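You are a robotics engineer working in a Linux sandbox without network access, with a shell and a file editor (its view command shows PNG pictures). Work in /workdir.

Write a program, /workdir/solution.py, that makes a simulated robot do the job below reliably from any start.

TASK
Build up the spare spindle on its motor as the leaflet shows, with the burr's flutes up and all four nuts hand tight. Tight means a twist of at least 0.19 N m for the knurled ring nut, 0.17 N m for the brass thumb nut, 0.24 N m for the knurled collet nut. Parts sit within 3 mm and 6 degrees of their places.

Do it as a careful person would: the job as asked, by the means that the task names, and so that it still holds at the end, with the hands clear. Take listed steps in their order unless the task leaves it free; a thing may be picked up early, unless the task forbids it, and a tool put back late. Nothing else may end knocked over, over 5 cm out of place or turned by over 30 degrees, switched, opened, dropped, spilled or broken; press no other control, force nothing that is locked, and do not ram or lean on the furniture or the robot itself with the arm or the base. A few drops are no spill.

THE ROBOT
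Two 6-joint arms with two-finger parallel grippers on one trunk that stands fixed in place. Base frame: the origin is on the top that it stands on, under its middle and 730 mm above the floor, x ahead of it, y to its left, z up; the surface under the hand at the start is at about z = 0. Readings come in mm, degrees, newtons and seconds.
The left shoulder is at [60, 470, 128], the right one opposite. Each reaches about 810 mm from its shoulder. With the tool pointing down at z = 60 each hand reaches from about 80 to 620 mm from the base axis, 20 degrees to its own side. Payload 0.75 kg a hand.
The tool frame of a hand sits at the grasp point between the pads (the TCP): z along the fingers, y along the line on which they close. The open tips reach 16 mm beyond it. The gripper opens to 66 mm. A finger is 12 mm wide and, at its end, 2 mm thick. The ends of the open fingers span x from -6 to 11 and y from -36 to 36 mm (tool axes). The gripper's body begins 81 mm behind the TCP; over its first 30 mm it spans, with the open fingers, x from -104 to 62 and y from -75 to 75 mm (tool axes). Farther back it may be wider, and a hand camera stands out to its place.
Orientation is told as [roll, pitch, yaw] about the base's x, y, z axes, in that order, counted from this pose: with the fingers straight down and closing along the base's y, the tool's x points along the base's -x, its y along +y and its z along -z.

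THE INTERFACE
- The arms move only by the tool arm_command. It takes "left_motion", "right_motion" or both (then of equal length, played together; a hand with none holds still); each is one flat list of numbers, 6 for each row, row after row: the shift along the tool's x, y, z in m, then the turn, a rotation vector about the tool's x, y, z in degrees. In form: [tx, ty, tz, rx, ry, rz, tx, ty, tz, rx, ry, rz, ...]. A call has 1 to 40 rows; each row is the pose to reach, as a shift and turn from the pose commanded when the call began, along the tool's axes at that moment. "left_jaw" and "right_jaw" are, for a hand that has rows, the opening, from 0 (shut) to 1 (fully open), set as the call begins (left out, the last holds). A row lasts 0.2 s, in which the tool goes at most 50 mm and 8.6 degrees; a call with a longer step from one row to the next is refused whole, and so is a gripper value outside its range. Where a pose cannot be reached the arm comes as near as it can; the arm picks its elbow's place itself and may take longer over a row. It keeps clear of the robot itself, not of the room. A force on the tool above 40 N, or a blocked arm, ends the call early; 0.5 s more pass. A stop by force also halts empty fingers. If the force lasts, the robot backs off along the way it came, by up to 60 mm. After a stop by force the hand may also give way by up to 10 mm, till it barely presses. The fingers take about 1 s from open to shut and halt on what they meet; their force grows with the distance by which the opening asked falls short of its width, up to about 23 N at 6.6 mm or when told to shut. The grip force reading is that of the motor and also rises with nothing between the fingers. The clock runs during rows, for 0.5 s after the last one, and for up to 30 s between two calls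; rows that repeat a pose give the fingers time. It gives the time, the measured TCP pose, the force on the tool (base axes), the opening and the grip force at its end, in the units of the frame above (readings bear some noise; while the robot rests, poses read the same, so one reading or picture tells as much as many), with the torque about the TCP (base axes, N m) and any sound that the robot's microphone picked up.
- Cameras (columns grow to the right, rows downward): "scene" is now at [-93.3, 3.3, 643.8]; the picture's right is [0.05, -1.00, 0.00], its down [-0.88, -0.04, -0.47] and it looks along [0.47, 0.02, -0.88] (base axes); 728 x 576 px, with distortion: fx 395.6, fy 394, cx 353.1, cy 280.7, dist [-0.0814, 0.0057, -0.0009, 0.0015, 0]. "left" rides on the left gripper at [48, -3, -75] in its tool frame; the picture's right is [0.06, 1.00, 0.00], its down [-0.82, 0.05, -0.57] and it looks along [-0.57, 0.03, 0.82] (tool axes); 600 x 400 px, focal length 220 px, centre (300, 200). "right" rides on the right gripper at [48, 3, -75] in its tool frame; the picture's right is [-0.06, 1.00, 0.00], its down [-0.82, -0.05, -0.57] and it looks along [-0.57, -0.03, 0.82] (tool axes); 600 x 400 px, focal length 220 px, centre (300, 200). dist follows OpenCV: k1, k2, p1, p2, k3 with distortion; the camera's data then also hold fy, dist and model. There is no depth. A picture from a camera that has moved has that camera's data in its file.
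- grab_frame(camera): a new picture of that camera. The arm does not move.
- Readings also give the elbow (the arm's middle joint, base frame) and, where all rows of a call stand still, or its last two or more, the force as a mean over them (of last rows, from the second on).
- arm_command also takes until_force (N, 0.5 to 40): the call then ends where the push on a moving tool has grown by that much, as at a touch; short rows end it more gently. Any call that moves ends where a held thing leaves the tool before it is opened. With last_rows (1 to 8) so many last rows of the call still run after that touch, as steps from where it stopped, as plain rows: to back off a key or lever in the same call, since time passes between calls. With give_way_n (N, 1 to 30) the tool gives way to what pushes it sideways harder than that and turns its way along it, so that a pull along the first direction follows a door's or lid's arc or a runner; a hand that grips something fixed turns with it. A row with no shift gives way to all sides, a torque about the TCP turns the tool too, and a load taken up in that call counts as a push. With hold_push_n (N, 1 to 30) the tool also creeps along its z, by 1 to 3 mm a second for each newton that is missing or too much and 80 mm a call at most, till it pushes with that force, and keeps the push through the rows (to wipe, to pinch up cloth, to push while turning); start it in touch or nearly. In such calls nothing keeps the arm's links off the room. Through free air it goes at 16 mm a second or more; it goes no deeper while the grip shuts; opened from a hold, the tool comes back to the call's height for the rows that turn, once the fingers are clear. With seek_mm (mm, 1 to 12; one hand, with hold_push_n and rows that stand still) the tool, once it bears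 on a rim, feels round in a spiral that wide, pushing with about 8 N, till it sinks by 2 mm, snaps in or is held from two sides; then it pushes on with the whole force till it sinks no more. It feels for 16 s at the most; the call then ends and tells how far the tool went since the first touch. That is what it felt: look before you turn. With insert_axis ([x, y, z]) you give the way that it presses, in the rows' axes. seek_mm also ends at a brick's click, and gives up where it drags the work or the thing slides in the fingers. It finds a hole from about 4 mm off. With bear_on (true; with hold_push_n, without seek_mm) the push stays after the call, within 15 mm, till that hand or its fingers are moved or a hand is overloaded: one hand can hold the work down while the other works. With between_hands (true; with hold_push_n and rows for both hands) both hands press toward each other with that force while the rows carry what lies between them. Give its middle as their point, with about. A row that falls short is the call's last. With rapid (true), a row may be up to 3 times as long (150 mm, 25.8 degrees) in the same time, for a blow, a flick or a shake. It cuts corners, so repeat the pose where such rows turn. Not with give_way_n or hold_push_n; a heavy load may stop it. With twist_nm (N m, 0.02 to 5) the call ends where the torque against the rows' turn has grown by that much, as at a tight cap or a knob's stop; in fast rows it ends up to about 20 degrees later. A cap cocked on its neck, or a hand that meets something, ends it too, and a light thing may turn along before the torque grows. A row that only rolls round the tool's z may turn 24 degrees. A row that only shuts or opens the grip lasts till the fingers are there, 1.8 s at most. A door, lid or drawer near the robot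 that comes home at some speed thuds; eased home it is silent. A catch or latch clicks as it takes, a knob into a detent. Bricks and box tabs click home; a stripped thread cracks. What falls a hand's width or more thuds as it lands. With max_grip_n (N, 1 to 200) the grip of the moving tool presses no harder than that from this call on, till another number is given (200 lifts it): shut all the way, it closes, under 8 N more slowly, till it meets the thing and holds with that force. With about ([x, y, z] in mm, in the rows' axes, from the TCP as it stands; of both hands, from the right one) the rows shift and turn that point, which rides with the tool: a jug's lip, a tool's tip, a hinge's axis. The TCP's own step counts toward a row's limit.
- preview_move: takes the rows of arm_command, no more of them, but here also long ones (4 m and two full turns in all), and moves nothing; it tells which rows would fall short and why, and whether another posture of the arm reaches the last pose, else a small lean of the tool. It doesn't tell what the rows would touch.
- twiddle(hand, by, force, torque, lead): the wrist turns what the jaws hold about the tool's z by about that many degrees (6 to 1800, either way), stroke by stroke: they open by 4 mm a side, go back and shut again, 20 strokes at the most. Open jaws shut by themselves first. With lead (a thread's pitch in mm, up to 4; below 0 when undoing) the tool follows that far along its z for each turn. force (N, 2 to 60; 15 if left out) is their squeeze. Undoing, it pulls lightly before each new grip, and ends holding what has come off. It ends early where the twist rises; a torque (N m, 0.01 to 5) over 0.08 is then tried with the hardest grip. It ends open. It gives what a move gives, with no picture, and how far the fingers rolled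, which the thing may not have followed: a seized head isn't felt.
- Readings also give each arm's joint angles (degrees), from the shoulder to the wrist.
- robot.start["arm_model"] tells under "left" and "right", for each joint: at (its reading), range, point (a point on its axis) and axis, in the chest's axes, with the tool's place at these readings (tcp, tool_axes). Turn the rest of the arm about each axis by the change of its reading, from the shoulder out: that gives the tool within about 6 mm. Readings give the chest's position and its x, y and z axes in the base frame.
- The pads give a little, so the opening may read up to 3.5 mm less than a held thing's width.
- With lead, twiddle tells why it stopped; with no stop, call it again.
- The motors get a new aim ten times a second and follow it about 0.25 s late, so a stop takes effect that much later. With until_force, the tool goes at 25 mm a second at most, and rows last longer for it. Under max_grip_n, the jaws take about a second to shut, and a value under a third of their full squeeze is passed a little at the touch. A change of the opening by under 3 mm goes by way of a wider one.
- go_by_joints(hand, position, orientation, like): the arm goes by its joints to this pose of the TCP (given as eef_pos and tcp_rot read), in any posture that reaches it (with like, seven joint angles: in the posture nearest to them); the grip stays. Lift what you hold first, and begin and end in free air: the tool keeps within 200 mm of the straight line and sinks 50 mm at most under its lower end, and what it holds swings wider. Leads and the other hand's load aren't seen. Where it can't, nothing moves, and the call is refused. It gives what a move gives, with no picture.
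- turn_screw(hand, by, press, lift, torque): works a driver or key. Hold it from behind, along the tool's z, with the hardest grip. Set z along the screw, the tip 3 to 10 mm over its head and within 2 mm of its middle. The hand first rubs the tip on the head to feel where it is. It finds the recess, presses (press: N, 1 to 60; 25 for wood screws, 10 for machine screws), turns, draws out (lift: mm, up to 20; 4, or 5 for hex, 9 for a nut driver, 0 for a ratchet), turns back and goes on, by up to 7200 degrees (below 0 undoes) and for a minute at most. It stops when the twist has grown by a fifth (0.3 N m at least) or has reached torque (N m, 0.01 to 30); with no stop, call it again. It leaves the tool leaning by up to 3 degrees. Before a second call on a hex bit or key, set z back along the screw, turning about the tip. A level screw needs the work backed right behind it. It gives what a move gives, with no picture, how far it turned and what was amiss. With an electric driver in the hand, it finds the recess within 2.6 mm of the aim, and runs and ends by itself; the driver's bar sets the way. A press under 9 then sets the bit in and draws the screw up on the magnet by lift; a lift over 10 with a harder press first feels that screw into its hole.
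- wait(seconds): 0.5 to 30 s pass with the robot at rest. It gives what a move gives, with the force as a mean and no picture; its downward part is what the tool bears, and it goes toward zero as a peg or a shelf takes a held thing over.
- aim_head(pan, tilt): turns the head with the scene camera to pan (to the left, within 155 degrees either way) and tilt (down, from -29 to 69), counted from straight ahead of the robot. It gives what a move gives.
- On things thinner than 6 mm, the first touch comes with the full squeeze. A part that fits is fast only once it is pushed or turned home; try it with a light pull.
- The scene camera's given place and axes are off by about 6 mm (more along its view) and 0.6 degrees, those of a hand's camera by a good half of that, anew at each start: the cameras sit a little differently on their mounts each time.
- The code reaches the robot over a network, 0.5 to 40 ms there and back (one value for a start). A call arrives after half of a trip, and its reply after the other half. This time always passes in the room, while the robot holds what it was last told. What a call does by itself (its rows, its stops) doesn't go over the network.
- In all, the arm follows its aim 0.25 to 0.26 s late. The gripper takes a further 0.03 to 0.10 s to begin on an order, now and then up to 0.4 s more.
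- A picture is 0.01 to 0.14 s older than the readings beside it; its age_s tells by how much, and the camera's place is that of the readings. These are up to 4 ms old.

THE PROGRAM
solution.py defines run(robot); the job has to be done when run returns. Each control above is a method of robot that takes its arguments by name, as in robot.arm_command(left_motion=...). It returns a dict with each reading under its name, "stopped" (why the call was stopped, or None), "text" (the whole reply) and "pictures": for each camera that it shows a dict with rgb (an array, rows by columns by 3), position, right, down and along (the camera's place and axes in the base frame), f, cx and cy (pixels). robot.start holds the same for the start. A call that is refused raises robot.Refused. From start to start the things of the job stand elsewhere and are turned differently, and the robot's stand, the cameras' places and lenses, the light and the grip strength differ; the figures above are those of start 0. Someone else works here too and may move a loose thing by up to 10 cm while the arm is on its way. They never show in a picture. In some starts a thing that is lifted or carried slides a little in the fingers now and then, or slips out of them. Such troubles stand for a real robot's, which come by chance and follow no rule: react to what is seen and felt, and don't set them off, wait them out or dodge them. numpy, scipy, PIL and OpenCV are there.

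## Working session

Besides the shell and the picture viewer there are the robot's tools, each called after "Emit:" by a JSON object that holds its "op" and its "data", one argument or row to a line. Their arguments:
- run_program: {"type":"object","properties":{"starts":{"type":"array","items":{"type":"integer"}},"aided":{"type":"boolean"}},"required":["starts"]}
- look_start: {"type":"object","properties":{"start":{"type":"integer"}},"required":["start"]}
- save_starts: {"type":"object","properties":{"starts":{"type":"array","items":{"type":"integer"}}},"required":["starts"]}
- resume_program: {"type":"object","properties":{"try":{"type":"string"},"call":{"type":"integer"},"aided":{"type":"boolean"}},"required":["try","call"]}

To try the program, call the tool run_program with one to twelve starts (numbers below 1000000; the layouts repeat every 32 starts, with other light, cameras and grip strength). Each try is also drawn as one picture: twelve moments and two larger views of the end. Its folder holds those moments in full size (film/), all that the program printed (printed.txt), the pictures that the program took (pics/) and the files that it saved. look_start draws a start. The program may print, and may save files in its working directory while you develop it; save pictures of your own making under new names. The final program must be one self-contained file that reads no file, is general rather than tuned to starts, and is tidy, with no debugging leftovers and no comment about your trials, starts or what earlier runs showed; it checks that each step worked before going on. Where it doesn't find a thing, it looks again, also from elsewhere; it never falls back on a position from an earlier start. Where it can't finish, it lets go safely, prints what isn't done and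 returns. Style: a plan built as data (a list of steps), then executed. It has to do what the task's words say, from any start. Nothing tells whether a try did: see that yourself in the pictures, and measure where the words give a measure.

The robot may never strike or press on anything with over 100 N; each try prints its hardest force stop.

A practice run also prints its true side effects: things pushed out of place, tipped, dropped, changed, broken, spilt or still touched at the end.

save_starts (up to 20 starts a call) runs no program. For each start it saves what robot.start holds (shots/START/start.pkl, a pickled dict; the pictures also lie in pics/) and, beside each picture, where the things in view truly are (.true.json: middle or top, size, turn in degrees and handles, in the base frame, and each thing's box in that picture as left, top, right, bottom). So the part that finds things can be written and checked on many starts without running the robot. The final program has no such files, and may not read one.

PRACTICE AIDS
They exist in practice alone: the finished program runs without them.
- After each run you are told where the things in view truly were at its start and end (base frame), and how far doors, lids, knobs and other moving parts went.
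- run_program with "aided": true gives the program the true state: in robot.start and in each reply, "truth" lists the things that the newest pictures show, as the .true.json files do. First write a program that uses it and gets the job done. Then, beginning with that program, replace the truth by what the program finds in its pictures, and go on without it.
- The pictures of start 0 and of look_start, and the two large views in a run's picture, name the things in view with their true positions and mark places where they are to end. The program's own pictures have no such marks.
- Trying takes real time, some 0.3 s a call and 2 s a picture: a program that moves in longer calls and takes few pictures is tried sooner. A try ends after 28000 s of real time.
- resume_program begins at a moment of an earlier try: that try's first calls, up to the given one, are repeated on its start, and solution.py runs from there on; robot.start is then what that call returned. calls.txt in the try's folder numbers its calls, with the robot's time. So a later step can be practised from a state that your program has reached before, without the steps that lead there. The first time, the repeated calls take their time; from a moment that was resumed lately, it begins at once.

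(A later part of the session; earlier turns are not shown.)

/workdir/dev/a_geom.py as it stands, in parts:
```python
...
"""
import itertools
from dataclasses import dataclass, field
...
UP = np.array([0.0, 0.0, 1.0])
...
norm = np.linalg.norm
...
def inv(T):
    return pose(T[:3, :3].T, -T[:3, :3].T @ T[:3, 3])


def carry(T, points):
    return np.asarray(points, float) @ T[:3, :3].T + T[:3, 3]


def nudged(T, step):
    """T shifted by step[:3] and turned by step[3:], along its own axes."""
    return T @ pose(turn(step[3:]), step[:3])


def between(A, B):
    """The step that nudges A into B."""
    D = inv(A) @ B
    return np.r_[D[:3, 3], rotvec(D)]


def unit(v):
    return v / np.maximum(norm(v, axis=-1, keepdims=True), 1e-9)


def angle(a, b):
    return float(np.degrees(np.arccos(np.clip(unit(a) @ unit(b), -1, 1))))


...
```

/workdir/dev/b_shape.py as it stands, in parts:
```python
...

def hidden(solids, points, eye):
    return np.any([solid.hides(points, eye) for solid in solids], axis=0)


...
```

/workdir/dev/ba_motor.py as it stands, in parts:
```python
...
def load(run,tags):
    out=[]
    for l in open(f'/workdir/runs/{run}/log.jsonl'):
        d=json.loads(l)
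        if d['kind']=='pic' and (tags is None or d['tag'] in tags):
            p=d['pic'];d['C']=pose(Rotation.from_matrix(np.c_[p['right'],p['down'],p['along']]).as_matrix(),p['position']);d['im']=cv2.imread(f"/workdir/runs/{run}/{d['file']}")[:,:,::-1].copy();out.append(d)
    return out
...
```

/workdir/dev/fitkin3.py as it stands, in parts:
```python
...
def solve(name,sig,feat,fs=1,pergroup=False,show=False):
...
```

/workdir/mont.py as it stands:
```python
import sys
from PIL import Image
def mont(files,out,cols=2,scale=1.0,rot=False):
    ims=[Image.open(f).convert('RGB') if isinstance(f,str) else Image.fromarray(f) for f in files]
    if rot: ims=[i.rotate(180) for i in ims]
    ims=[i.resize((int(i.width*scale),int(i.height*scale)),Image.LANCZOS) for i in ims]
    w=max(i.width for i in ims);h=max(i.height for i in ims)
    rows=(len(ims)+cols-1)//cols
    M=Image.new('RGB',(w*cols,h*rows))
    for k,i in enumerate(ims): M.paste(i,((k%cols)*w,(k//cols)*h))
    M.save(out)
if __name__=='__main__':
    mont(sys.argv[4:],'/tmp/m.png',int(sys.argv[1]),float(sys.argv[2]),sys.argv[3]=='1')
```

View /workdir/start0/pics/000_scene.png

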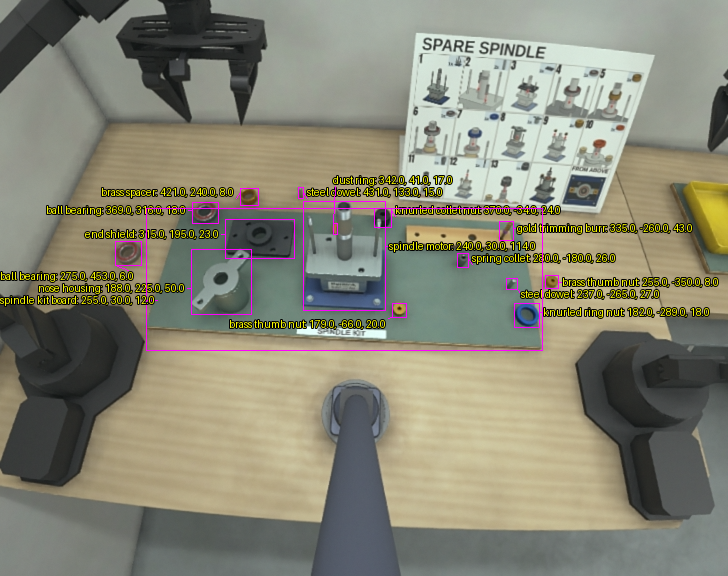

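```bash
cd /workdir; cat dev/fitkin3.py; cat dev/ba_finger.py; cat runs/007_start8/out.txt | head -60; cat shots/0/pics/000_scene.true.json | head -c 3500; ls pics runs; cat tab.py
```

```text
exec(open('/workdir/dev/fitkin.py').read().split("def pred")[0])
def chain(d,x):
    h=d['h'];q=d['q']*kin0.SIGN[h]+x[:6]
    T=pose(rz(q[0]),kin0.SH[h]+x[12:15])@pose(turn((x[15],x[16],0)))@pose(ry(q[1]))@pose(ry(q[2]),(60,0,300+x[17]))@pose(rz(q[3]),(0,0,200+x[18]))@pose(ry(q[4]),(0,0,100))@pose(rz(q[5]),(0,0,199.7))
    return T@pose(p=x[6:9])@d['fix']@pose(turn(x[9:12]))
def obs(P,T): return np.r_[carry(inv(P),(290,30,60))-carry(inv(T),(290,30,60)),4*rotvec(T[:3,:3]@P[:3,:3].T)]
z,groups=pickle.load(open('/tmp/z.pkl','rb'));N=19
for d in D:
    x=np.zeros(N);x[:12]=z[13+12*groups.index((d['run'],d['h'])):][:12];r=obs(chain(d,x),d['true'])
    d['J']=np.array([(obs(chain(d,x+e*.01),d['true'])-r)/.01 for e in np.eye(N)]).T;d['r']=r-d['J']@x
def solve(name,sig,feat,fs=1,pergroup=False,show=False):
    F=[feat(d) for d in D];m=F[0].shape[1];n=N+(m if pergroup else 0);K=n*len(groups)+(0 if pergroup else m);A=np.zeros((6*len(D),K));b=np.concatenate([-d['r'] for d in D])
    for i,d in enumerate(D):
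        k=groups.index((d['run'],d['h']))*n;A[6*i:6*i+6,k:k+N]=d['J']
        if pergroup:A[6*i:6*i+6,k+N:k+n]=d['J'][:,:6]@F[i]
        elif m:A[6*i:6*i+6,-m:]=d['J'][:,:6]@F[i]
    S=np.tile(np.r_[sig,[fs]*m],len(groups)) if pergroup else np.r_[np.tile(sig,len(groups)),[fs]*m];w=np.ones(len(b))*4
    for _ in range(8):
        x=np.linalg.solve(A.T@(A*w[:,None])+np.diag(1/S**2),A.T@(w*b));r=A@x-b;w=4/(1+(r/1.)**2)
    print(name,'med',np.median(abs(r.reshape(-1,6)),0),'90%',np.percentile(abs(r.reshape(-1,6)),90,axis=0),x[K-m:] if m else '')
    if show:
        for i,g in enumerate(groups):print(g,x[i*n:i*n+n])
base=np.r_[[2]*6,[3]*3,[.4]*3,[1e-3]*7];none=lambda d:np.zeros((6,0))
solve('plain',base,none)
solve('flex',base,lambda d:np.diag(d['g'])[:,1:5])
solve('flex+play',base,lambda d:np.c_[np.diag(d['g'])[:,1:5],np.diag(np.tanh(d['g']/.1))[:,1:5]],show=True)
solve('flex+play pg',base,lambda d:np.c_[np.diag(d['g']*(1,.2,.2,1,1,1))[:,1:5],np.diag(np.tanh(d['g']/.1))[:,1:5]],.3,True)
solve('links',np.r_[base[:12],2,2,2,.3,.3,2,2],lambda d:np.diag(d['g'])[:,1:5])
solve('scale',base,lambda d:np.diag(d['q']/100),1,True)
from ba_motor import *
import kin0
np.set_printoptions(suppress=True,linewidth=200,precision=2)
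NOM={'left':pose(turn((-28.07,-26.44,83.62)),(47.9,-3,-74)),'right':pose(turn((-26.87,-28.49,90.17)),(47.9,2.9,-74.3))}
D=[]
for s in range(36):
    r=pickle.load(open(f'/workdir/shots/{s}/start.pkl','rb'))
    for h in HANDS:D.append(dict(im=r['pictures'][h]['rgb'],h=h,gap=66.,key=(s,h)))
for run in('006_start9','006_start23','006_start20','005_start50','005_start18'):
    for d in load(run,('half','park','mid')):
        if d['cam']!='scene':D.append(dict(im=d['im'],h=d['cam'],gap=d[d['cam']+'_finger_gap'] if d['tag']=='half' else 66.,key=(int(run.split('start')[1]),d['cam'])))
print([d['gap'] for d in D if d['gap']<66])
for d in D:d['f']=cv2.GaussianBlur(d['im'].astype(np.float32),(0,0),.6);d['mask']=np.zeros((400,600),bool)
def back(uv,y,C):
    r=C[:3,:3]@np.r_[(np.array(uv)-(299.5,199.5))/220.4,1];return C[:3,3]+r*(y-C[1,3])/r[1]
L=[(222,162),(227,183),(160,384),(40,226),(170,230),(103,284),(20,305),(70,375),(5,340)]
Rr=[(380,153),(376,174),(467,384),(590,202),(445,222),(510,267),(590,280),(556,360),(598,334)]
def resid(z):
    C=pose(NOM['right'][:3,:3],NOM['right'][:3,3]+z[:3]);return np.r_[np.concatenate([(back(L[i],-33,C)-back(Rr[i],33,C))[[0,2]] for i in(0,1,5)]),back(L[0],-33,C)[2]-16,(back(L[0],-33,C)+back(L[1],-33,C))[0]/2-1]
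z=least_squares(resid,np.zeros(3)).x;C=pose(NOM['right'][:3,:3],NOM['right'][:3,3]+z);print(z)
V=np.array([back(p,-33-(14 if i==3 else 0),C)*(1,-1,1)-(0,33,0) for i,p in enumerate(L)]);print(V)
S=np.array([[V[0],V[1]],[V[1],V[2]],[V[0]+(0,1,0),V[3]],[V[4],V[5]],[V[5],V[6]],[V[7],V[8]]])
def pts(S,gap):
    P=[];T=[];I=[];F=[]
    for s in(-1,1):
        for i,(a,b) in enumerate(S):
            f=np.linspace(.12,.88,10 if i in(0,3,4,5) else 20)[:,None];P.append(((1-f)*a+f*b+(0,gap/2,0))*(1,s,1));T.append(np.tile(unit(b-a)*(1,s,1),(len(f),1)));I+=[(i,s,x) for x in f[:,0]]
    return np.concatenate(P),np.concatenate(T),np.array(I)
keys=sorted({d['key'] for d in D});X={}
for k in keys:
    d=[d for d in D if d['key']==k][0];g=np.log(d['f'].mean(2)+10);gx=cv2.Sobel(g,-1,1,0);gy=cv2.Sobel(g,-1,0,1)
    maps=np.array([cv2.GaussianBlur(np.minimum(abs(gx*np.cos(a)+gy*np.sin(a)),1.5),(0,0),3) for a in np.arange(8)*np.pi/8])
    P,T,I=pts(S,66);uv,n=geo(inv(NOM[k[1]]),P,T);b=np.round(np.arctan2(n[:,1],n[:,0])/np.pi*8).astype(int)%8
    sh=np.array(list(itertools.product(np.arange(-10,10.1,1),repeat=3)));u=np.clip(proj(inv(NOM[k[1]]),(P[None]-sh[:,None]).reshape(-1,3)),0,(599,399)).astype(int).reshape(len(sh),-1,2)
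    X[k]=sh[maps[b[None],u[...,1],u[...,0]].mean(1).argmax()].tolist()+[0,0,0]
def cam(k,x):return inv(pose(p=x[:3])@NOM[k[1]]@pose(turn(x[3:])))
S0=S.copy()
for Lr in(10,8,6,4,3,3,2,2,2,1.5,1.5):
    n0=S.size;K=n0+6*len(keys);H=np.zeros((K,K));b=np.zeros(K);pr=np.r_[np.full(n0,1/3**2),np.tile([1/9]*3+[1/.35**2]*3,len(keys))];cur=np.r_[(S-S0).ravel(),np.ravel([X[k] for k in keys])];H+=np.diag(pr);b-=pr*cur;es=[]
    for d in D:
        k=d['key'];x=np.array(X[k],float);P,T,I=pts(S,d['gap']);Xc=cam(k,x);uv,n=geo(Xc,P,T);ok=inside(d,Xc,P,uv)
        if d['gap']<50:ok&=np.isin(I[:,0],(0,1,2))&((I[:,2]<.5)|(I[:,0]<2))
        P,I,uv,n=P[ok],I[ok],uv[ok],n[ok];off,w=search(d,uv,n,Lr);J=np.zeros((len(P),K));j=n0+6*keys.index(k)
        for e in range(6):J[:,j+e]=((proj(cam(k,x+np.eye(6)[e]*.01),P)-uv)*n).sum(1)/.01
        for e in range(3):
            dd=((proj(Xc,P+np.eye(3)[e]*.01)-uv)*n).sum(1)/.01*(I[:,1] if e==1 else 1);r=np.arange(len(P));J[r,I[:,0].astype(int)*6+e]=dd*(1-I[:,2]);J[r,I[:,0].astype(int)*6+3+e]=dd*I[:,2]
        W=2*w/(1+(off/(Lr/2.5))**2)**2;H+=J.T@(J*W[:,None]);b+=J.T@(W*off);es.append(np.c_[I[:,0],abs(off)])
    x=np.linalg.solve(H,b);S=S+x[:n0].reshape(S.shape)
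    for i,k in enumerate(keys):X[k]=np.array(X[k])+x[n0+6*i:n0+6*i+6]
es=np.concatenate(es);print([np.median(es[es[:,0]==i,1]).round(2) for i in range(6)]);print(S.reshape(6,6))
A=np.array([X[k] for k in keys]);print(A.mean(0),A.std(0),abs(A).max(0))
for k in[(18,'left'),(50,'left'),(20,'left'),(20,'right'),(23,'left'),(23,'right'),(13,'left')]:print(k,X[k])
pickle.dump((S,X),open('/tmp/finger.pkl','wb'))
arrive [ 0.9 -0.3 -1.3] [-0.3 -0.1  0.1] F [-4.2, 8.4, -4.9]
 wait [ 0.6  0.4 -2.1] [-0.1  0.   0.1] F [-3.7, 9.5, -4.6]
 wait [ 0.5  0.5 -2.1] [-0.1  0.   0.1] F [-5.5, 8.5, -4.8]
 wait [ 0.4  0.6 -2.1] [-0.1  0.   0.1] F [-5.2, 10.1, -5.6]
 wait [ 0.4  0.8 -2.1] [-0.1  0.   0.1] F [-5.6, 8.9, -4.7]
 wait3 [ 0.3  1.1 -2. ] [-0.1  0.   0.1] F [-3.7, 6.8, -3.6]
 corr [0.1 1.4 0.6] [-0.2 -0.   0.1] F [3.1, -4.7, 4.1]
 wait [0.1 1.3 0.8] [-0.2 -0.   0.1] F [2.4, -5.5, 3.5]
 corr [-0.1  1.3  9.1] [-0.7 -0.2  0. ] F [6.0, -10.8, 4.7]
 wait [-0.4  1.2  9.4] [-0.7 -0.2  0. ] F [4.4, -8.5, 3.7]
 wait2 [-0.4  1.   9.1] [-0.7 -0.2  0. ] F [5.5, -9.7, 4.3]
step [1, 0, 0] [0.5 1.  8.9] [-0.7 -0.2  0. ] F [0.4, -1.9, -1.9]
 wait [0.5 1.  8.6] [-0.7 -0.2  0. ] F [0.5, -1.6, -1.3]
 wait1.5 [0.6 1.1 8.1] [-0.6 -0.2  0. ] F [0.2, -1.3, -0.4]
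step [0, -2, 0] [ 0.3 -1.3  7.3] [-0.5 -0.2  0. ] F [-2.9, 4.3, -4.4]
 wait [ 0.3 -1.3  7. ] [-0.5 -0.2  0. ] F [-1.9, 4.1, -3.6]
 wait1.5 [ 0.3 -0.8  6.5] [-0.4 -0.1 -0.1] F [-1.3, 2.9, -2.7]
step [0, 0, -15] [-0.6  0.6 10.4] [-0.9 -0.3  0. ] F [5.3, -11.2, 3.7]
 wait [-0.6  0.5 10.4] [-0.7 -0.3  0. ] F [5.8, -11.5, 4.2]
 wait1.5 [-0.5  0.3 10.2] [-0.7 -0.3  0. ] F [4.9, -9.8, 3.7]
step [0, 0, 15] [ 0.6 -1.7  4.8] [-0.1  0.   0. ] F [-4.0, 6.4, -4.5]
 wait [ 0.4 -1.6  4. ] [-0.1  0.   0. ] F [-3.0, 6.6, -4.1]
 wait1.5 [ 0.3 -1.5  3.7] [-0.1  0.1  0. ] F [-2.5, 5.1, -3.5]
arrive [-0.3  1.4 -4.8] [0.5 0.7 0.5] F [0.3, 0.3, 1.5]
 wait [-0.5  1.4 -4.1] [0.5 0.7 0.5] F [1.0, -0.4, 1.9]
 wait [-0.4  1.4 -3.9] [0.5 0.6 0.5] F [-0.9, -0.2, 2.2]
 wait [-0.3  1.3 -3.7] [0.5 0.6 0.5] F [0.0, 0.3, 2.5]
 wait [ 0.1  1.3 -3.3] [0.7 0.5 0.4] F [-0.5, 1.0, 1.4]
 wait3 [ 0.2  1.2 -2.8] [0.6 0.5 0.3] F [-0.5, 0.5, 1.5]
 corr [ 0.5  0.  -0.7] [-0.1  0.  -0.1] F [-0.6, 0.1, 0.5]
 wait [ 0.5 -0.2 -0.3] [-0.1  0.  -0.1] F [0.0, -0.2, 1.0]
 corr [ 0.6  0.1 -0.1] [-0.  -0.1 -0.1] F [-1.1, -0.2, 2.7]
 wait [0.7 0.1 0.1] [-0.  -0.1 -0.1] F [-0.7, 0.4, 2.7]
 wait2 [ 0.3 -0.4  0.6] [-0.1 -0.2 -0.1] F [-1.4, 0.8, 0.7]
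step [1, 0, 0] [ 1.1 -0.7  0.7] [-0.1 -0.2 -0.1] F [-0.5, 1.0, 1.8]
 wait [ 1.1 -0.7  0.8] [-0.1 -0.3 -0.1] F [-0.5, 0.7, 1.6]
 wait1.5 [ 1.1 -0.8  1. ] [-0.1 -0.3 -0.1] F [-0.8, 0.8, 0.4]
step [0, -2, 0] [ 0.9 -2.6  3.3] [-0.4 -0.5 -0.1] F [-1.3, 2.6, 0.2]
 wait [ 0.8 -2.4  3.3] [-0.4 -0.5 -0.1] F [-2.8, 2.6, -0.1]
 wait1.5 [ 0.6 -2.2  3.1] [-0.4 -0.5 -0.1] F [-2.1, 2.0, -0.9]
step [0, 0, -15] [-1.2 -0.5 -1.1] [ 0.1 -0.  -0.1] F [0.8, -1.6, 2.5]
 wait [-1.2 -0.6 -0.7] [ 0.1 -0.  -0.1] F [1.3, -0.6, 2.6]
 wait1.5 [-1.  -0.9 -0.4] [ 0.  -0.1 -0.1] F [0.0, -0.2, 1.8]
step [0, 0, 15] [ 1.8 -3.2  9.3] [-1.1 -1.2 -0.1] F [0.4, 0.2, -4.3]
 wait [ 1.8 -3.2  8.9] [-1.1 -1.2 -0.1] F [0.6, -0.5, -3.4]
 wait1.5 [ 1.8 -2.8  8.4] [-0.9 -1.2 -0.1] F [0.8, 0.0, -3.6]
 every row is in reach
z [300.9, 298.7, 53.5] [1.0, -0.7, 2.5]
touch 3 stopped in row 11 (left hand): the force on the tool changed by as much as was asked; the commanded pose now lies on the row's line, as far along as the tool got [301.8, 298.2, 26.6] [1.3, -1.0, 2.9] 70.7
 wait [301.1, 298.5, 26.6] [1.5, -1.6, -0.7]
  push 3 [301.1, 298.5, 26.5] [-0.4, -0.3, -30.3] [1.0, -0.6, 8.9]
  push 6 [301.1, 298.5, 26.5] [-0.4, -0.4, -30.3] [-5.9, 4.2, 19.1]
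  push 9 [301.1, 298.5, 26.4] [-0.4, -0.5, -30.2] [-9.4, 6.3, 30.3]
z [295.4, 303.5, 44.7] [0.5, 0.1, -3.3]
touch 6 stopped in row 11 (left hand): the force on the tool changed by as much as was asked; the commanded pose now lies on the row's line, as far along as the tool got [300.3, 299.6, 26.5] [1.2, -0.1, 2.8] 79.6
 wait [298.5, 300.8, 26.7] [0.5, 1.0, -0.2]
  push 3 [298.7, 300.7, 26.6] [0.0, 0.4, -29.9] [-2.7, 2.8, 9.0]
  push 6 [298.8, 300.7, 26.5] [0.0, 0.3, -29.9] [-7.0, 4.6, 21.8]
  push 9 [298.8, 300.7, 26.4] [0.0, 0.3, -29.8] [-9.7, 7.5, 32.6]
z [294.5, 301.9, 45.9] [0.1, 1.3, -3.8]
{"time_s": 0.0, "things": [{"name": "steel dowel", "centre": [431.0, 133.0, 15.0], "size": [8.0, 8.0, 30.0], "yaw": -173.0, "tilt": 0, "foot_top_z": [0.0, 30.0], "box": [298, 187, 303, 198]}, {"name": "steel dowel", "centre": [237.0, -265.0, 27.0], "size": [8.0, 8.0, 30.0], "yaw": 54.0, "tilt": 0, "foot_top_z": [12.0, 42.0], "box": [506, 278, 517, 289]}, {"name": "end shield", "centre": [315.0, 195.0, 23.0], "size": [120.0, 76.0, 22.0], "yaw": -90.0, "tilt": 0, "foot_top_z": [12.0, 34.0], "box": [225, 219, 294, 258]}, {"name": "ball bearing", "centre": [369.0, 316.0, 18.0], "size": [47.0, 47.0, 12.0], "yaw": 41.0, "tilt": 0, "foot_top_z": [12.0, 24.0], "box": [192, 202, 218, 223]}, {"name": "ball bearing", "centre": [275.0, 453.0, 6.0], "size": [47.0, 47.0, 12.0], "yaw": -129.0, "tilt": 0, "foot_top_z": [0.0, 12.0], "box": [115, 241, 141, 265]}, {"name": "brass spacer", "centre": [421.0, 240.0, 8.0], "size": [34.0, 34.0, 16.0], "yaw": 28.0, "tilt": 0, "foot_top_z": [0.0, 16.0], "box": [240, 188, 258, 205]}, {"name": "nose housing", "centre": [188.0, 225.0, 50.0], "size": [120.0, 58.0, 76.0], "yaw": 150.0, "tilt": 0, "foot_top_z": [12.0, 88.0], "box": [191, 249, 251, 314]}, {"name":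 "dust ring", "centre": [342.0, 41.0, 17.0], "size": [38.0, 38.0, 10.0], "yaw": 95.0, "tilt": 0, "foot_top_z": [12.0, 22.0], "box": [333, 223, 337, 234]}, {"name": "spring collet", "centre": [280.0, -180.0, 26.0], "size": [17.0, 17.0, 27.0], "yaw": -89.0, "tilt": 0, "foot_top_z": [12.0, 39.0], "box": [457, 253, 468, 267]}, {"name": "gold trimming burr", "centre": [335.0, -260.0, 43.0], "size": [9.0, 9.0, 62.0], "yaw": -90.0, "tilt": 0, "foot_top_z": [12.0, 74.0], "box": [499, 221, 513, 240]}, {"name": "knurled ring nut", "centre": [182.0, -289.0, 18.0], "size": [40.0, 40.0, 11.0], "yaw": 91.0, "tilt": 0, "foot_top_z": [12.0, 23.0], "box": [514, 303, 539, 327]}, {"name": "brass thumb nut", "centre": [255.0, -350.0, 8.0], "size": [22.0, 22.0, 15.0], "yaw": 137.0, "tilt": 0, "foot_top_z": [0.0, 15.0], "box": [545, 275, 558, 288]}, {"name": "brass thumb nut", "centre": [179.0, -66.0, 20.0], "size": [22.0, 22.0, 15.0], "yaw": -8.0, "tilt": 0, "foot_top_z": [12.0, 27.0], "box": [392, 303, 406, 317]}, {"name": "knurled collet nut", "centre": [370.0, -34.0, 24.0], "size": [32.0, 32.0, 24.0], "yaw": -29.0, "tilt": 0, "foot_top_z": [12.0, 36.0], "box": [374, 208, 391, 227]}, {"name": "spindle motor", "centre": [240.0, 30.0, 114.0], "size": [140.0, 120.0, 204.0], "yaw": -90.0, "tilt": 0, "foot_top_z": [12.0, 217.0], "box": [303, 201, 385, 310]}, {"name": "spindle kit board", "centre": [255.0, 30.0, 12.0], "size": [680.0, 260.0, 24.0], "yaw": -90.0, "tilt": 0, "foot_top_z": [0.0, 24.0], "box": [146, 208, 542, 350]}]}pics:

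runs:
002_start1
004_start18
005_start18
005_start50
006_start13
006_start20
006_start23
006_start9
007_start8
import json,glob,collections,pickle
import numpy as np
by=collections.defaultdict(list)
for s in range(36):
    seen={}
    for c in ['scene','left','right']:
        for t in json.load(open(f'shots/{s}/pics/000_{c}.true.json'))['things']:
            seen[(t['name'],tuple(t['centre']))]=t
    for k,t in seen.items(): by[k[0]].append((s,t))
for n,l in by.items():
    print(n,len(l),set(tuple(t['size']) for s,t in l),set(t['tilt'] for s,t in l), set(k for s,t in l for k in t))
    print('  ',' '.join(f"{s}:({t['centre'][0]:.0f},{t['centre'][1]:.0f},{t['foot_top_z'][0]:.0f},{t['yaw']:.0f})" for s,t in l))
for s in range(36):
    p=pickle.load(open(f'shots/{s}/start.pkl','rb'))
    print(s,p['left_eef_pos'],p['right_eef_pos'],p['head pan, tilt'],p['pictures']['scene']['position'],p['pictures']['scene']['f'],p['pictures']['left']['f'],p['arm_model']['left']['point'][1], p['chest position'])
```

```bash
cd /workdir/dev; cat > /tmp/crop.py <<'E'
import sys;sys.path.insert(0,'/workdir/dev');sys.path.insert(0,'/workdir')
from ba_motor import *
from mont import mont
names=dict(housing='nose housing',ring='knurled ring nut',spacer='brass spacer',bearing='ball bearing',shield='end shield',cnut='knurled collet nut',burr='gold trimming burr',dust='dust ring',tnut='brass thumb nut',dowel='steel dowel')
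out=[]
for run in('005_start18','005_start50'):
  for d in load(run,tuple(names)):
    print(run,d['file'],d['tag'],d['C'][:3,3].round())
    out.append(d['im'][::-1,::-1][130:370,180:420])
mont(out[:24],'/tmp/m.png',6,1.0)
E
python3 /tmp/crop.py
```

```text
005_start18 v017_left.png housing [262. 396. 244.]
005_start18 v018_left.png housing [216. 346. 207.]
005_start18 v019_left.png ring [286. 232. 137.]
005_start18 v020_left.png spacer [373. 287. 124.]
005_start18 v021_left.png bearing [435. 246. 124.]
005_start18 v022_left.png shield [396. 128. 204.]
005_start18 v023_left.png shield [414. 108. 154.]
005_start18 v030_right.png cnut [ 250. -240.  156.]
005_start18 v031_right.png burr [ 297. -293.  167.]
005_start18 v032_right.png burr [ 292. -340.   98.]
005_start18 v033_right.png dust [ 254. -372.  128.]
005_start18 v034_right.png tnut [ 366. -182.  147.]
005_start18 v035_right.png dowel [ 150. -191.  145.]
005_start50 v017_left.png housing [261. 397. 243.]
005_start50 v018_left.png housing [217. 347. 207.]
005_start50 v019_left.png ring [288. 232. 140.]
005_start50 v020_left.png spacer [372. 285. 127.]
005_start50 v021_left.png bearing [436. 246. 127.]
005_start50 v022_left.png shield [396. 129. 206.]
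005_start50 v023_left.png shield [416. 108. 154.]
005_start50 v030_right.png cnut [ 250. -238.  157.]
005_start50 v031_right.png burr [ 299. -292.  166.]
005_start50 v032_right.png burr [ 293. -340.   99.]
005_start50 v033_right.png dust [ 254. -372.  127.]
005_start50 v034_right.png tnut [ 364. -183.  145.]
005_start50 v035_right.png dowel [ 150. -189.  146.]
```

View /tmp/m.png

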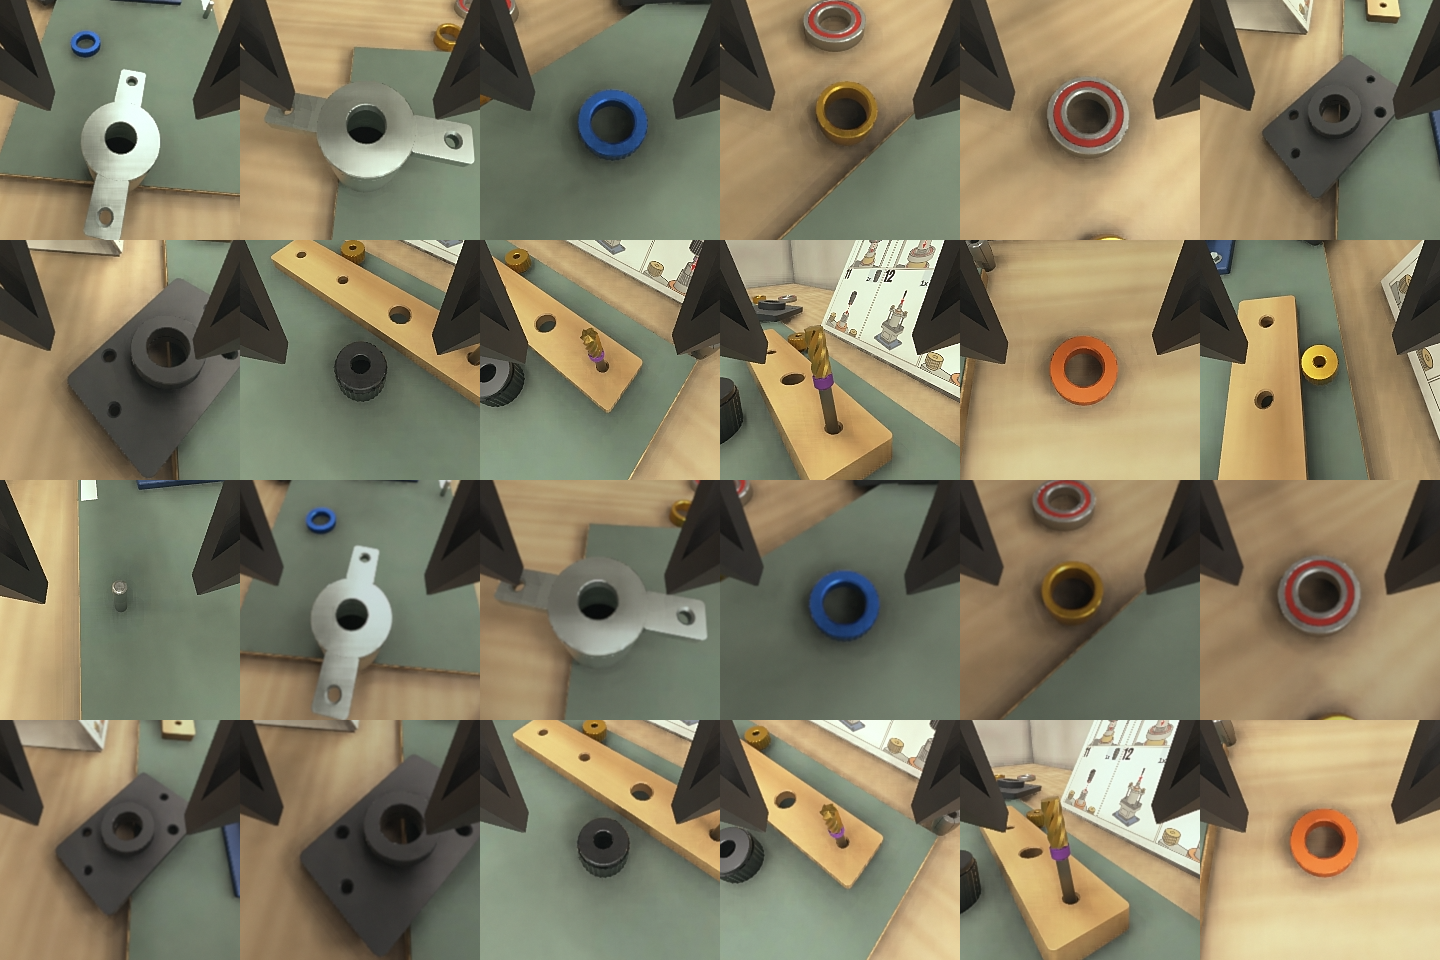

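```bash
cd /workdir/dev; python3 - <<'E'
s=open('b_shape.py').read()
s=s[:s.index("def hidden(solids")].rstrip()+'''

    def distance(self, points):
        """How far each point lies outside the piece (negative inside)."""
        xy = np.abs(points[:, :2] - self.at) - self.core
        side = np.hypot(*np.maximum(xy, 0).T) + np.minimum(xy.max(1), 0) - max(self.r, self.r_top)
        end = np.maximum(self.z0 - points[:, 2], points[:, 2] - self.z1)
        return np.hypot(np.maximum(side, 0), np.maximum(end, 0)) + np.minimum(np.maximum(side, end), 0)

    def skin(self, step):
        """Points spread over the flank and the two faces, with their normals."""
        found = []
        for t in np.linspace(0, 1, max(2, round((self.z1 - self.z0) / step) + 1)):
            found.append(self.outline(self.r + t * (self.r_top - self.r), self.z0 + t * (self.z1 - self.z0), step))
        half = np.add(self.core, max(self.r, self.r_top))
        xy = np.array(list(itertools.product(*(np.linspace(-h, h, max(3, round(2 * h / step) + 1)) for h in half)))) + self.at
        for z, r, way, holes in ((self.z0, self.r, -1, self.holes_below), (self.z1, self.r_top, 1, self.holes)):
            keep = norm(np.maximum(np.abs(xy - self.at) - self.core, 0), axis=1) < r
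            for x, y, radius in holes:
                keep &= norm(xy - (x, y), axis=1) > radius
            found.append((np.c_[xy[keep], np.full(keep.sum(), z)], np.tile(way * UP, (keep.sum(), 1))))
        return tuple(np.concatenate(part) for part in zip(*found))


class Shape:
    """A rigid body made of solids."""

    def __init__(self, *solids):
        self.solids = solids
        corners = np.array([(*(np.add(s.at, way * np.add(s.core, max(s.r, s.r_top)))), z)
                            for s in solids for way, z in ((-1, s.z0), (1, s.z1))])
        self.low, self.high = corners.min(0), corners.max(0)
        self.middle, self.radius = (self.low + self.high) / 2, norm(self.high - self.low) / 2

    @functools.cache
    def skin(self, step):
        return tuple(np.concatenate(part) for part in zip(*(solid.skin(step) for solid in self.solids)))

    def hides(self, points, eye):
        return np.any([solid.hides(points, eye) for solid in self.solids], axis=0)

    def edges(self, eye, step):
        """Points and tangents of the edges that show from the eye."""
        found = [edge for solid in self.solids for edge in solid.edges(eye, step)]
        points, tangents = (np.concatenate(part) for part in zip(*found))
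        keep = ~self.hides(points, eye)
        return points[keep], tangents[keep]


@dataclass(eq=False)
class Body:
    """A shape at its place."""
    shape: Shape
    T: np.ndarray

    @property
    def middle(self):
        return carry(self.T, self.shape.middle)

    def hides(self, points, eye):
        rays, to_middle = eye - points, self.middle - points
        along = np.clip((rays * to_middle).sum(1) / (rays ** 2).sum(1), 0, 1)
        near = norm(to_middle - along[:, None] * rays, axis=1) < self.shape.radius
        if near.any():
            near[near] = self.shape.hides(carry(inv(self.T), points[near]), carry(inv(self.T), eye))
        return near

    def distance(self, points, within=30.0):
        """How far each point is from the body; beyond `within` it is not worked out."""
        local, far = carry(inv(self.T), points), np.full(len(points), within)
        near = (np.maximum(self.shape.low - local, local - self.shape.high) < within).all(1)
        if near.any():
            far[near] = np.min([solid.distance(local[near]) for solid in self.shape.solids] + [far[near]], axis=0)
        return far
'''
open('b_shape2.py','w').write(s)
E
mkdir -p old; cp b_shape.py old/b_shape_v1.py; mv b_shape2.py b_shape.py; mv ba.py ba2.py ba_finger.py ba_motor.py fitkin*.py kin.pkl old/
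sed -i 's/^import itertools/import functools\nimport itertools/' a_geom.py
cat > c_view.py <<'E'
from b_shape import *

# ---------------------------------------------------------------- pictures


class View:
    """One picture, and where its camera stood."""

    def __init__(self, picture, camera):
        self.f, self.centre = picture["f"], np.array([picture["cx"], picture["cy"]]) - 0.5
        self.camera = camera
        rgb = np.ascontiguousarray(picture["rgb"][:, :, :3])
        if picture.get("dist") is not None:
            given, plain = (np.array([[self.f, 0, self.centre[0]], [0, fy, self.centre[1]], [0, 0, 1]])
                            for fy in (picture.get("fy", self.f), self.f))
            rgb = cv2.undistort(rgb, given, np.array(picture["dist"], float), None, plain)
        self.rgb = rgb
        self.soft = cv2.GaussianBlur(rgb.astype(np.float32), (0, 0), 0.6)
        self.size = np.array(rgb.shape[1::-1])
        self.open = np.pad(np.ones(self.size[::-1] - 8, np.uint8), 4)

    @property
    def eye(self):
        return self.camera[:3, 3]

    def project(self, points):
        q = carry(inv(self.camera), points)
        return np.where(q[..., 2:] > 5, q[..., :2] / np.maximum(q[..., 2:], 5) * self.f + self.centre, -1e4)

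    def rays(self, uv):
        uv = (np.asarray(uv, float) - self.centre) / self.f
        return np.concatenate([uv, np.ones_like(uv[..., :1])], -1) @ self.camera[:3, :3].T

    def on_level(self, uv, z):
        rays = self.rays(uv)
        return self.eye + rays * (z - self.eye[2]) / np.minimum(rays[..., 2:], -1e-6)

    def read(self, image, uv):
        u, v = (np.clip(uv[..., k] + 0.5, 0, self.size[k] - 1).astype(np.int32) for k in (0, 1))
        return image[v, u]

    def outline(self, points, grow=0):
        """A mask of the hull of the points."""
        uv, mask = self.project(points), np.zeros_like(self.open)
        uv = np.clip(uv[uv[:, 0] > -1e4], -9000, 9000)
        if len(uv) > 2:
            hull = cv2.convexHull(uv.round().astype(np.int32))
            cv2.fillConvexPoly(mask, hull, 1)
            cv2.polylines(mask, [hull], True, 1, 2 * grow + 1)
        return mask

    def shows(self, points, covers=()):
        seen = self.read(self.open, self.project(points)) > 0
        for body in covers:
            if seen.any():
                seen[seen] = ~body.hides(points[seen], self.eye)
        return seen

    @functools.cached_property
    def grain(self):
        """At each pixel a complex number: how clear the edge is, and twice its angle."""
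        light = np.log(cv2.GaussianBlur(self.soft, (0, 0), 0.7) + 25)
        gx, gy = (cv2.Sobel(light, -1, k, 1 - k, scale=1 / 8) for k in (1, 0))
        xx, yy, xy = (cv2.transform(a * b, np.ones((1, 3))) for a, b in ((gx, gx), (gy, gy), (gx, gy)))
        scale = self.open / (xx + yy + 0.05 ** 2)
        return cv2.GaussianBlur((xx - yy) * scale, (0, 0), 1.0) + 1j * cv2.GaussianBlur(2 * xy * scale, (0, 0), 1.0)

    def trace(self, body, covers=(), spacing=3.0):
        """The body's edges that this picture should show, in the body's frame."""
        eye = carry(inv(body.T), self.eye)
        step = max(spacing * norm(eye - body.shape.middle) / self.f, 1.0)
        points, tangents = body.shape.edges(eye, step)
        keep = self.shows(carry(body.T, points), covers)
        return points[keep], tangents[keep]

    def linearise(self, T, points, tangents):
        """Pixels and normals of edge points, and how the pixels move as the body is nudged."""
        X = inv(self.camera) @ T
        q = carry(X, points)
        depth = np.maximum(q[:, 2:], 5)
        flat = q[:, :2] / depth
        by_shift = (X[None, :2, :3] - flat[:, :, None] * X[2, :3]) * (self.f / depth)[:, :, None]
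        by_turn = np.radians(np.cross(points[:, None], by_shift))
        along = unit((by_shift * tangents[:, None]).sum(2))
        return flat * self.f + self.centre, along[:, ::-1] * (1, -1), np.concatenate([by_shift, by_turn], 2)

    def nearest_edges(self, uv, normals, reach):
        """For each pixel the way along its normal to an edge, and how clear that edge is."""
        s = np.arange(-reach - 1, reach + 1.01, 0.5)
        at = (uv[:, None] + s[None, :, None] * normals[:, None]).astype(np.float32)
        colours = cv2.remap(self.soft, at, None, cv2.INTER_CUBIC, borderMode=cv2.BORDER_REPLICATE)
        slope = norm(colours[:, 2:] - colours[:, :-2], axis=2)
        peak = (slope[:, 1:-1] >= slope[:, 2:]) & (slope[:, 1:-1] > slope[:, :-2])
        merit = peak * np.minimum(slope[:, 1:-1], 25) * np.exp(-(s[2:-2] / reach) ** 2)
        i, k = np.arange(len(uv)), merit.argmax(1) + 1
        before, top, after = slope[i, k - 1], slope[i, k], slope[i, k + 1]
        way = s[k + 1] + 0.25 * (before - after) / np.minimum(before - 2 * top + after, -1e-6)
        return np.clip(way, -reach, reach), np.clip((top - 2) / 8, 0, 1) * (merit.max(1) > 0)


def edge_scores(body, views, steps, covers=(), spacing=4.0):
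    """For each nudge of the body, how much edge lies under its edges; and how many points were tried."""
    scores, count = np.zeros(len(steps)), 0
    for view in views:
        points, tangents = view.trace(body, covers, spacing)
        uv, normals, moves = view.linearise(body.T, points, tangents)
        twice = (normals[:, 0] - 1j * normals[:, 1]) ** 2
        scores += (view.read(view.grain, uv + np.einsum("nij,mj->mni", moves, steps, optimize=True)) @ twice).real
        count += len(points)
    return scores, count


@dataclass
class Fit:
    T: np.ndarray
    sharpness: np.ndarray     # inverse covariance that the edges alone give
    share: float              # of the edge points that were found
    count: int


def fit(body, views, spread, covers=(), reaches=(4, 3, 2, 1.5), start=None, spacing=3.0):
    """Lays the body's edges on those of the pictures; `spread` is the covariance of body.T."""
    T, belief = body.T if start is None else start, np.linalg.inv(spread)
    for index, reach in enumerate(reaches):
        if index in (0, len(reaches) - 2):
            traces = [(view, *view.trace(Body(body.shape, T), covers, spacing)) for view in views]
        rows = []
        for view, points, tangents in traces:
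            if len(points):
                uv, normals, moves = view.linearise(T, points, tangents)
                rows.append(((moves * normals[:, :, None]).sum(1), *view.nearest_edges(uv, normals, reach)))
        if not rows:
            return Fit(T, np.zeros((6, 6)), 0.0, 0)
        J, way, clear = (np.concatenate(part) for part in zip(*rows))
        step, pull = np.zeros(6), belief @ between(T, body.T)
        for _ in range(5):
            weight = clear / (1 + ((way - J @ step) / (0.2 + reach / 4)) ** 2) ** 2
            sharpness = J.T @ (J * weight[:, None])
            step = np.linalg.solve(sharpness + belief, J.T @ (weight * way) + pull)
        T = nudged(T, step)
    return Fit(T, sharpness, float(np.mean(clear * (np.abs(way - J @ step) < 0.7))), len(way))


def scatter(spread, count):
    """Nudges drawn from a covariance, the same ones at each call."""
    return np.random.default_rng(0).multivariate_normal(np.zeros(6), spread, count, method="eigh")


def spread_of(*sigmas):
    return np.diag(np.square(np.array(sigmas, float)))


def spread_about(spread, T):
    """A covariance of nudges of the pose T, told as nudges of the frame that T is given in."""
    R = T[:3, :3]
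    A = np.block([[R, np.radians(np.cross(T[:3, 3], R.T).T)], [np.zeros((3, 3)), R]])
    return A @ spread @ A.T
E
python3 -c "
import sys;print(sys.version)
from c_view import *
import scipy;print(np.__version__,cv2.__version__,scipy.__version__)"; nproc; free -g | head -2
```

```text
3.13.15 (main, Aug  5 2026, 12:25:43) [GCC 15.3.0]
2.3.5 4.12.0 1.16.1
2
               total        used        free      shared  buff/cache   available
Mem:               3           0           3           0           0           3
```

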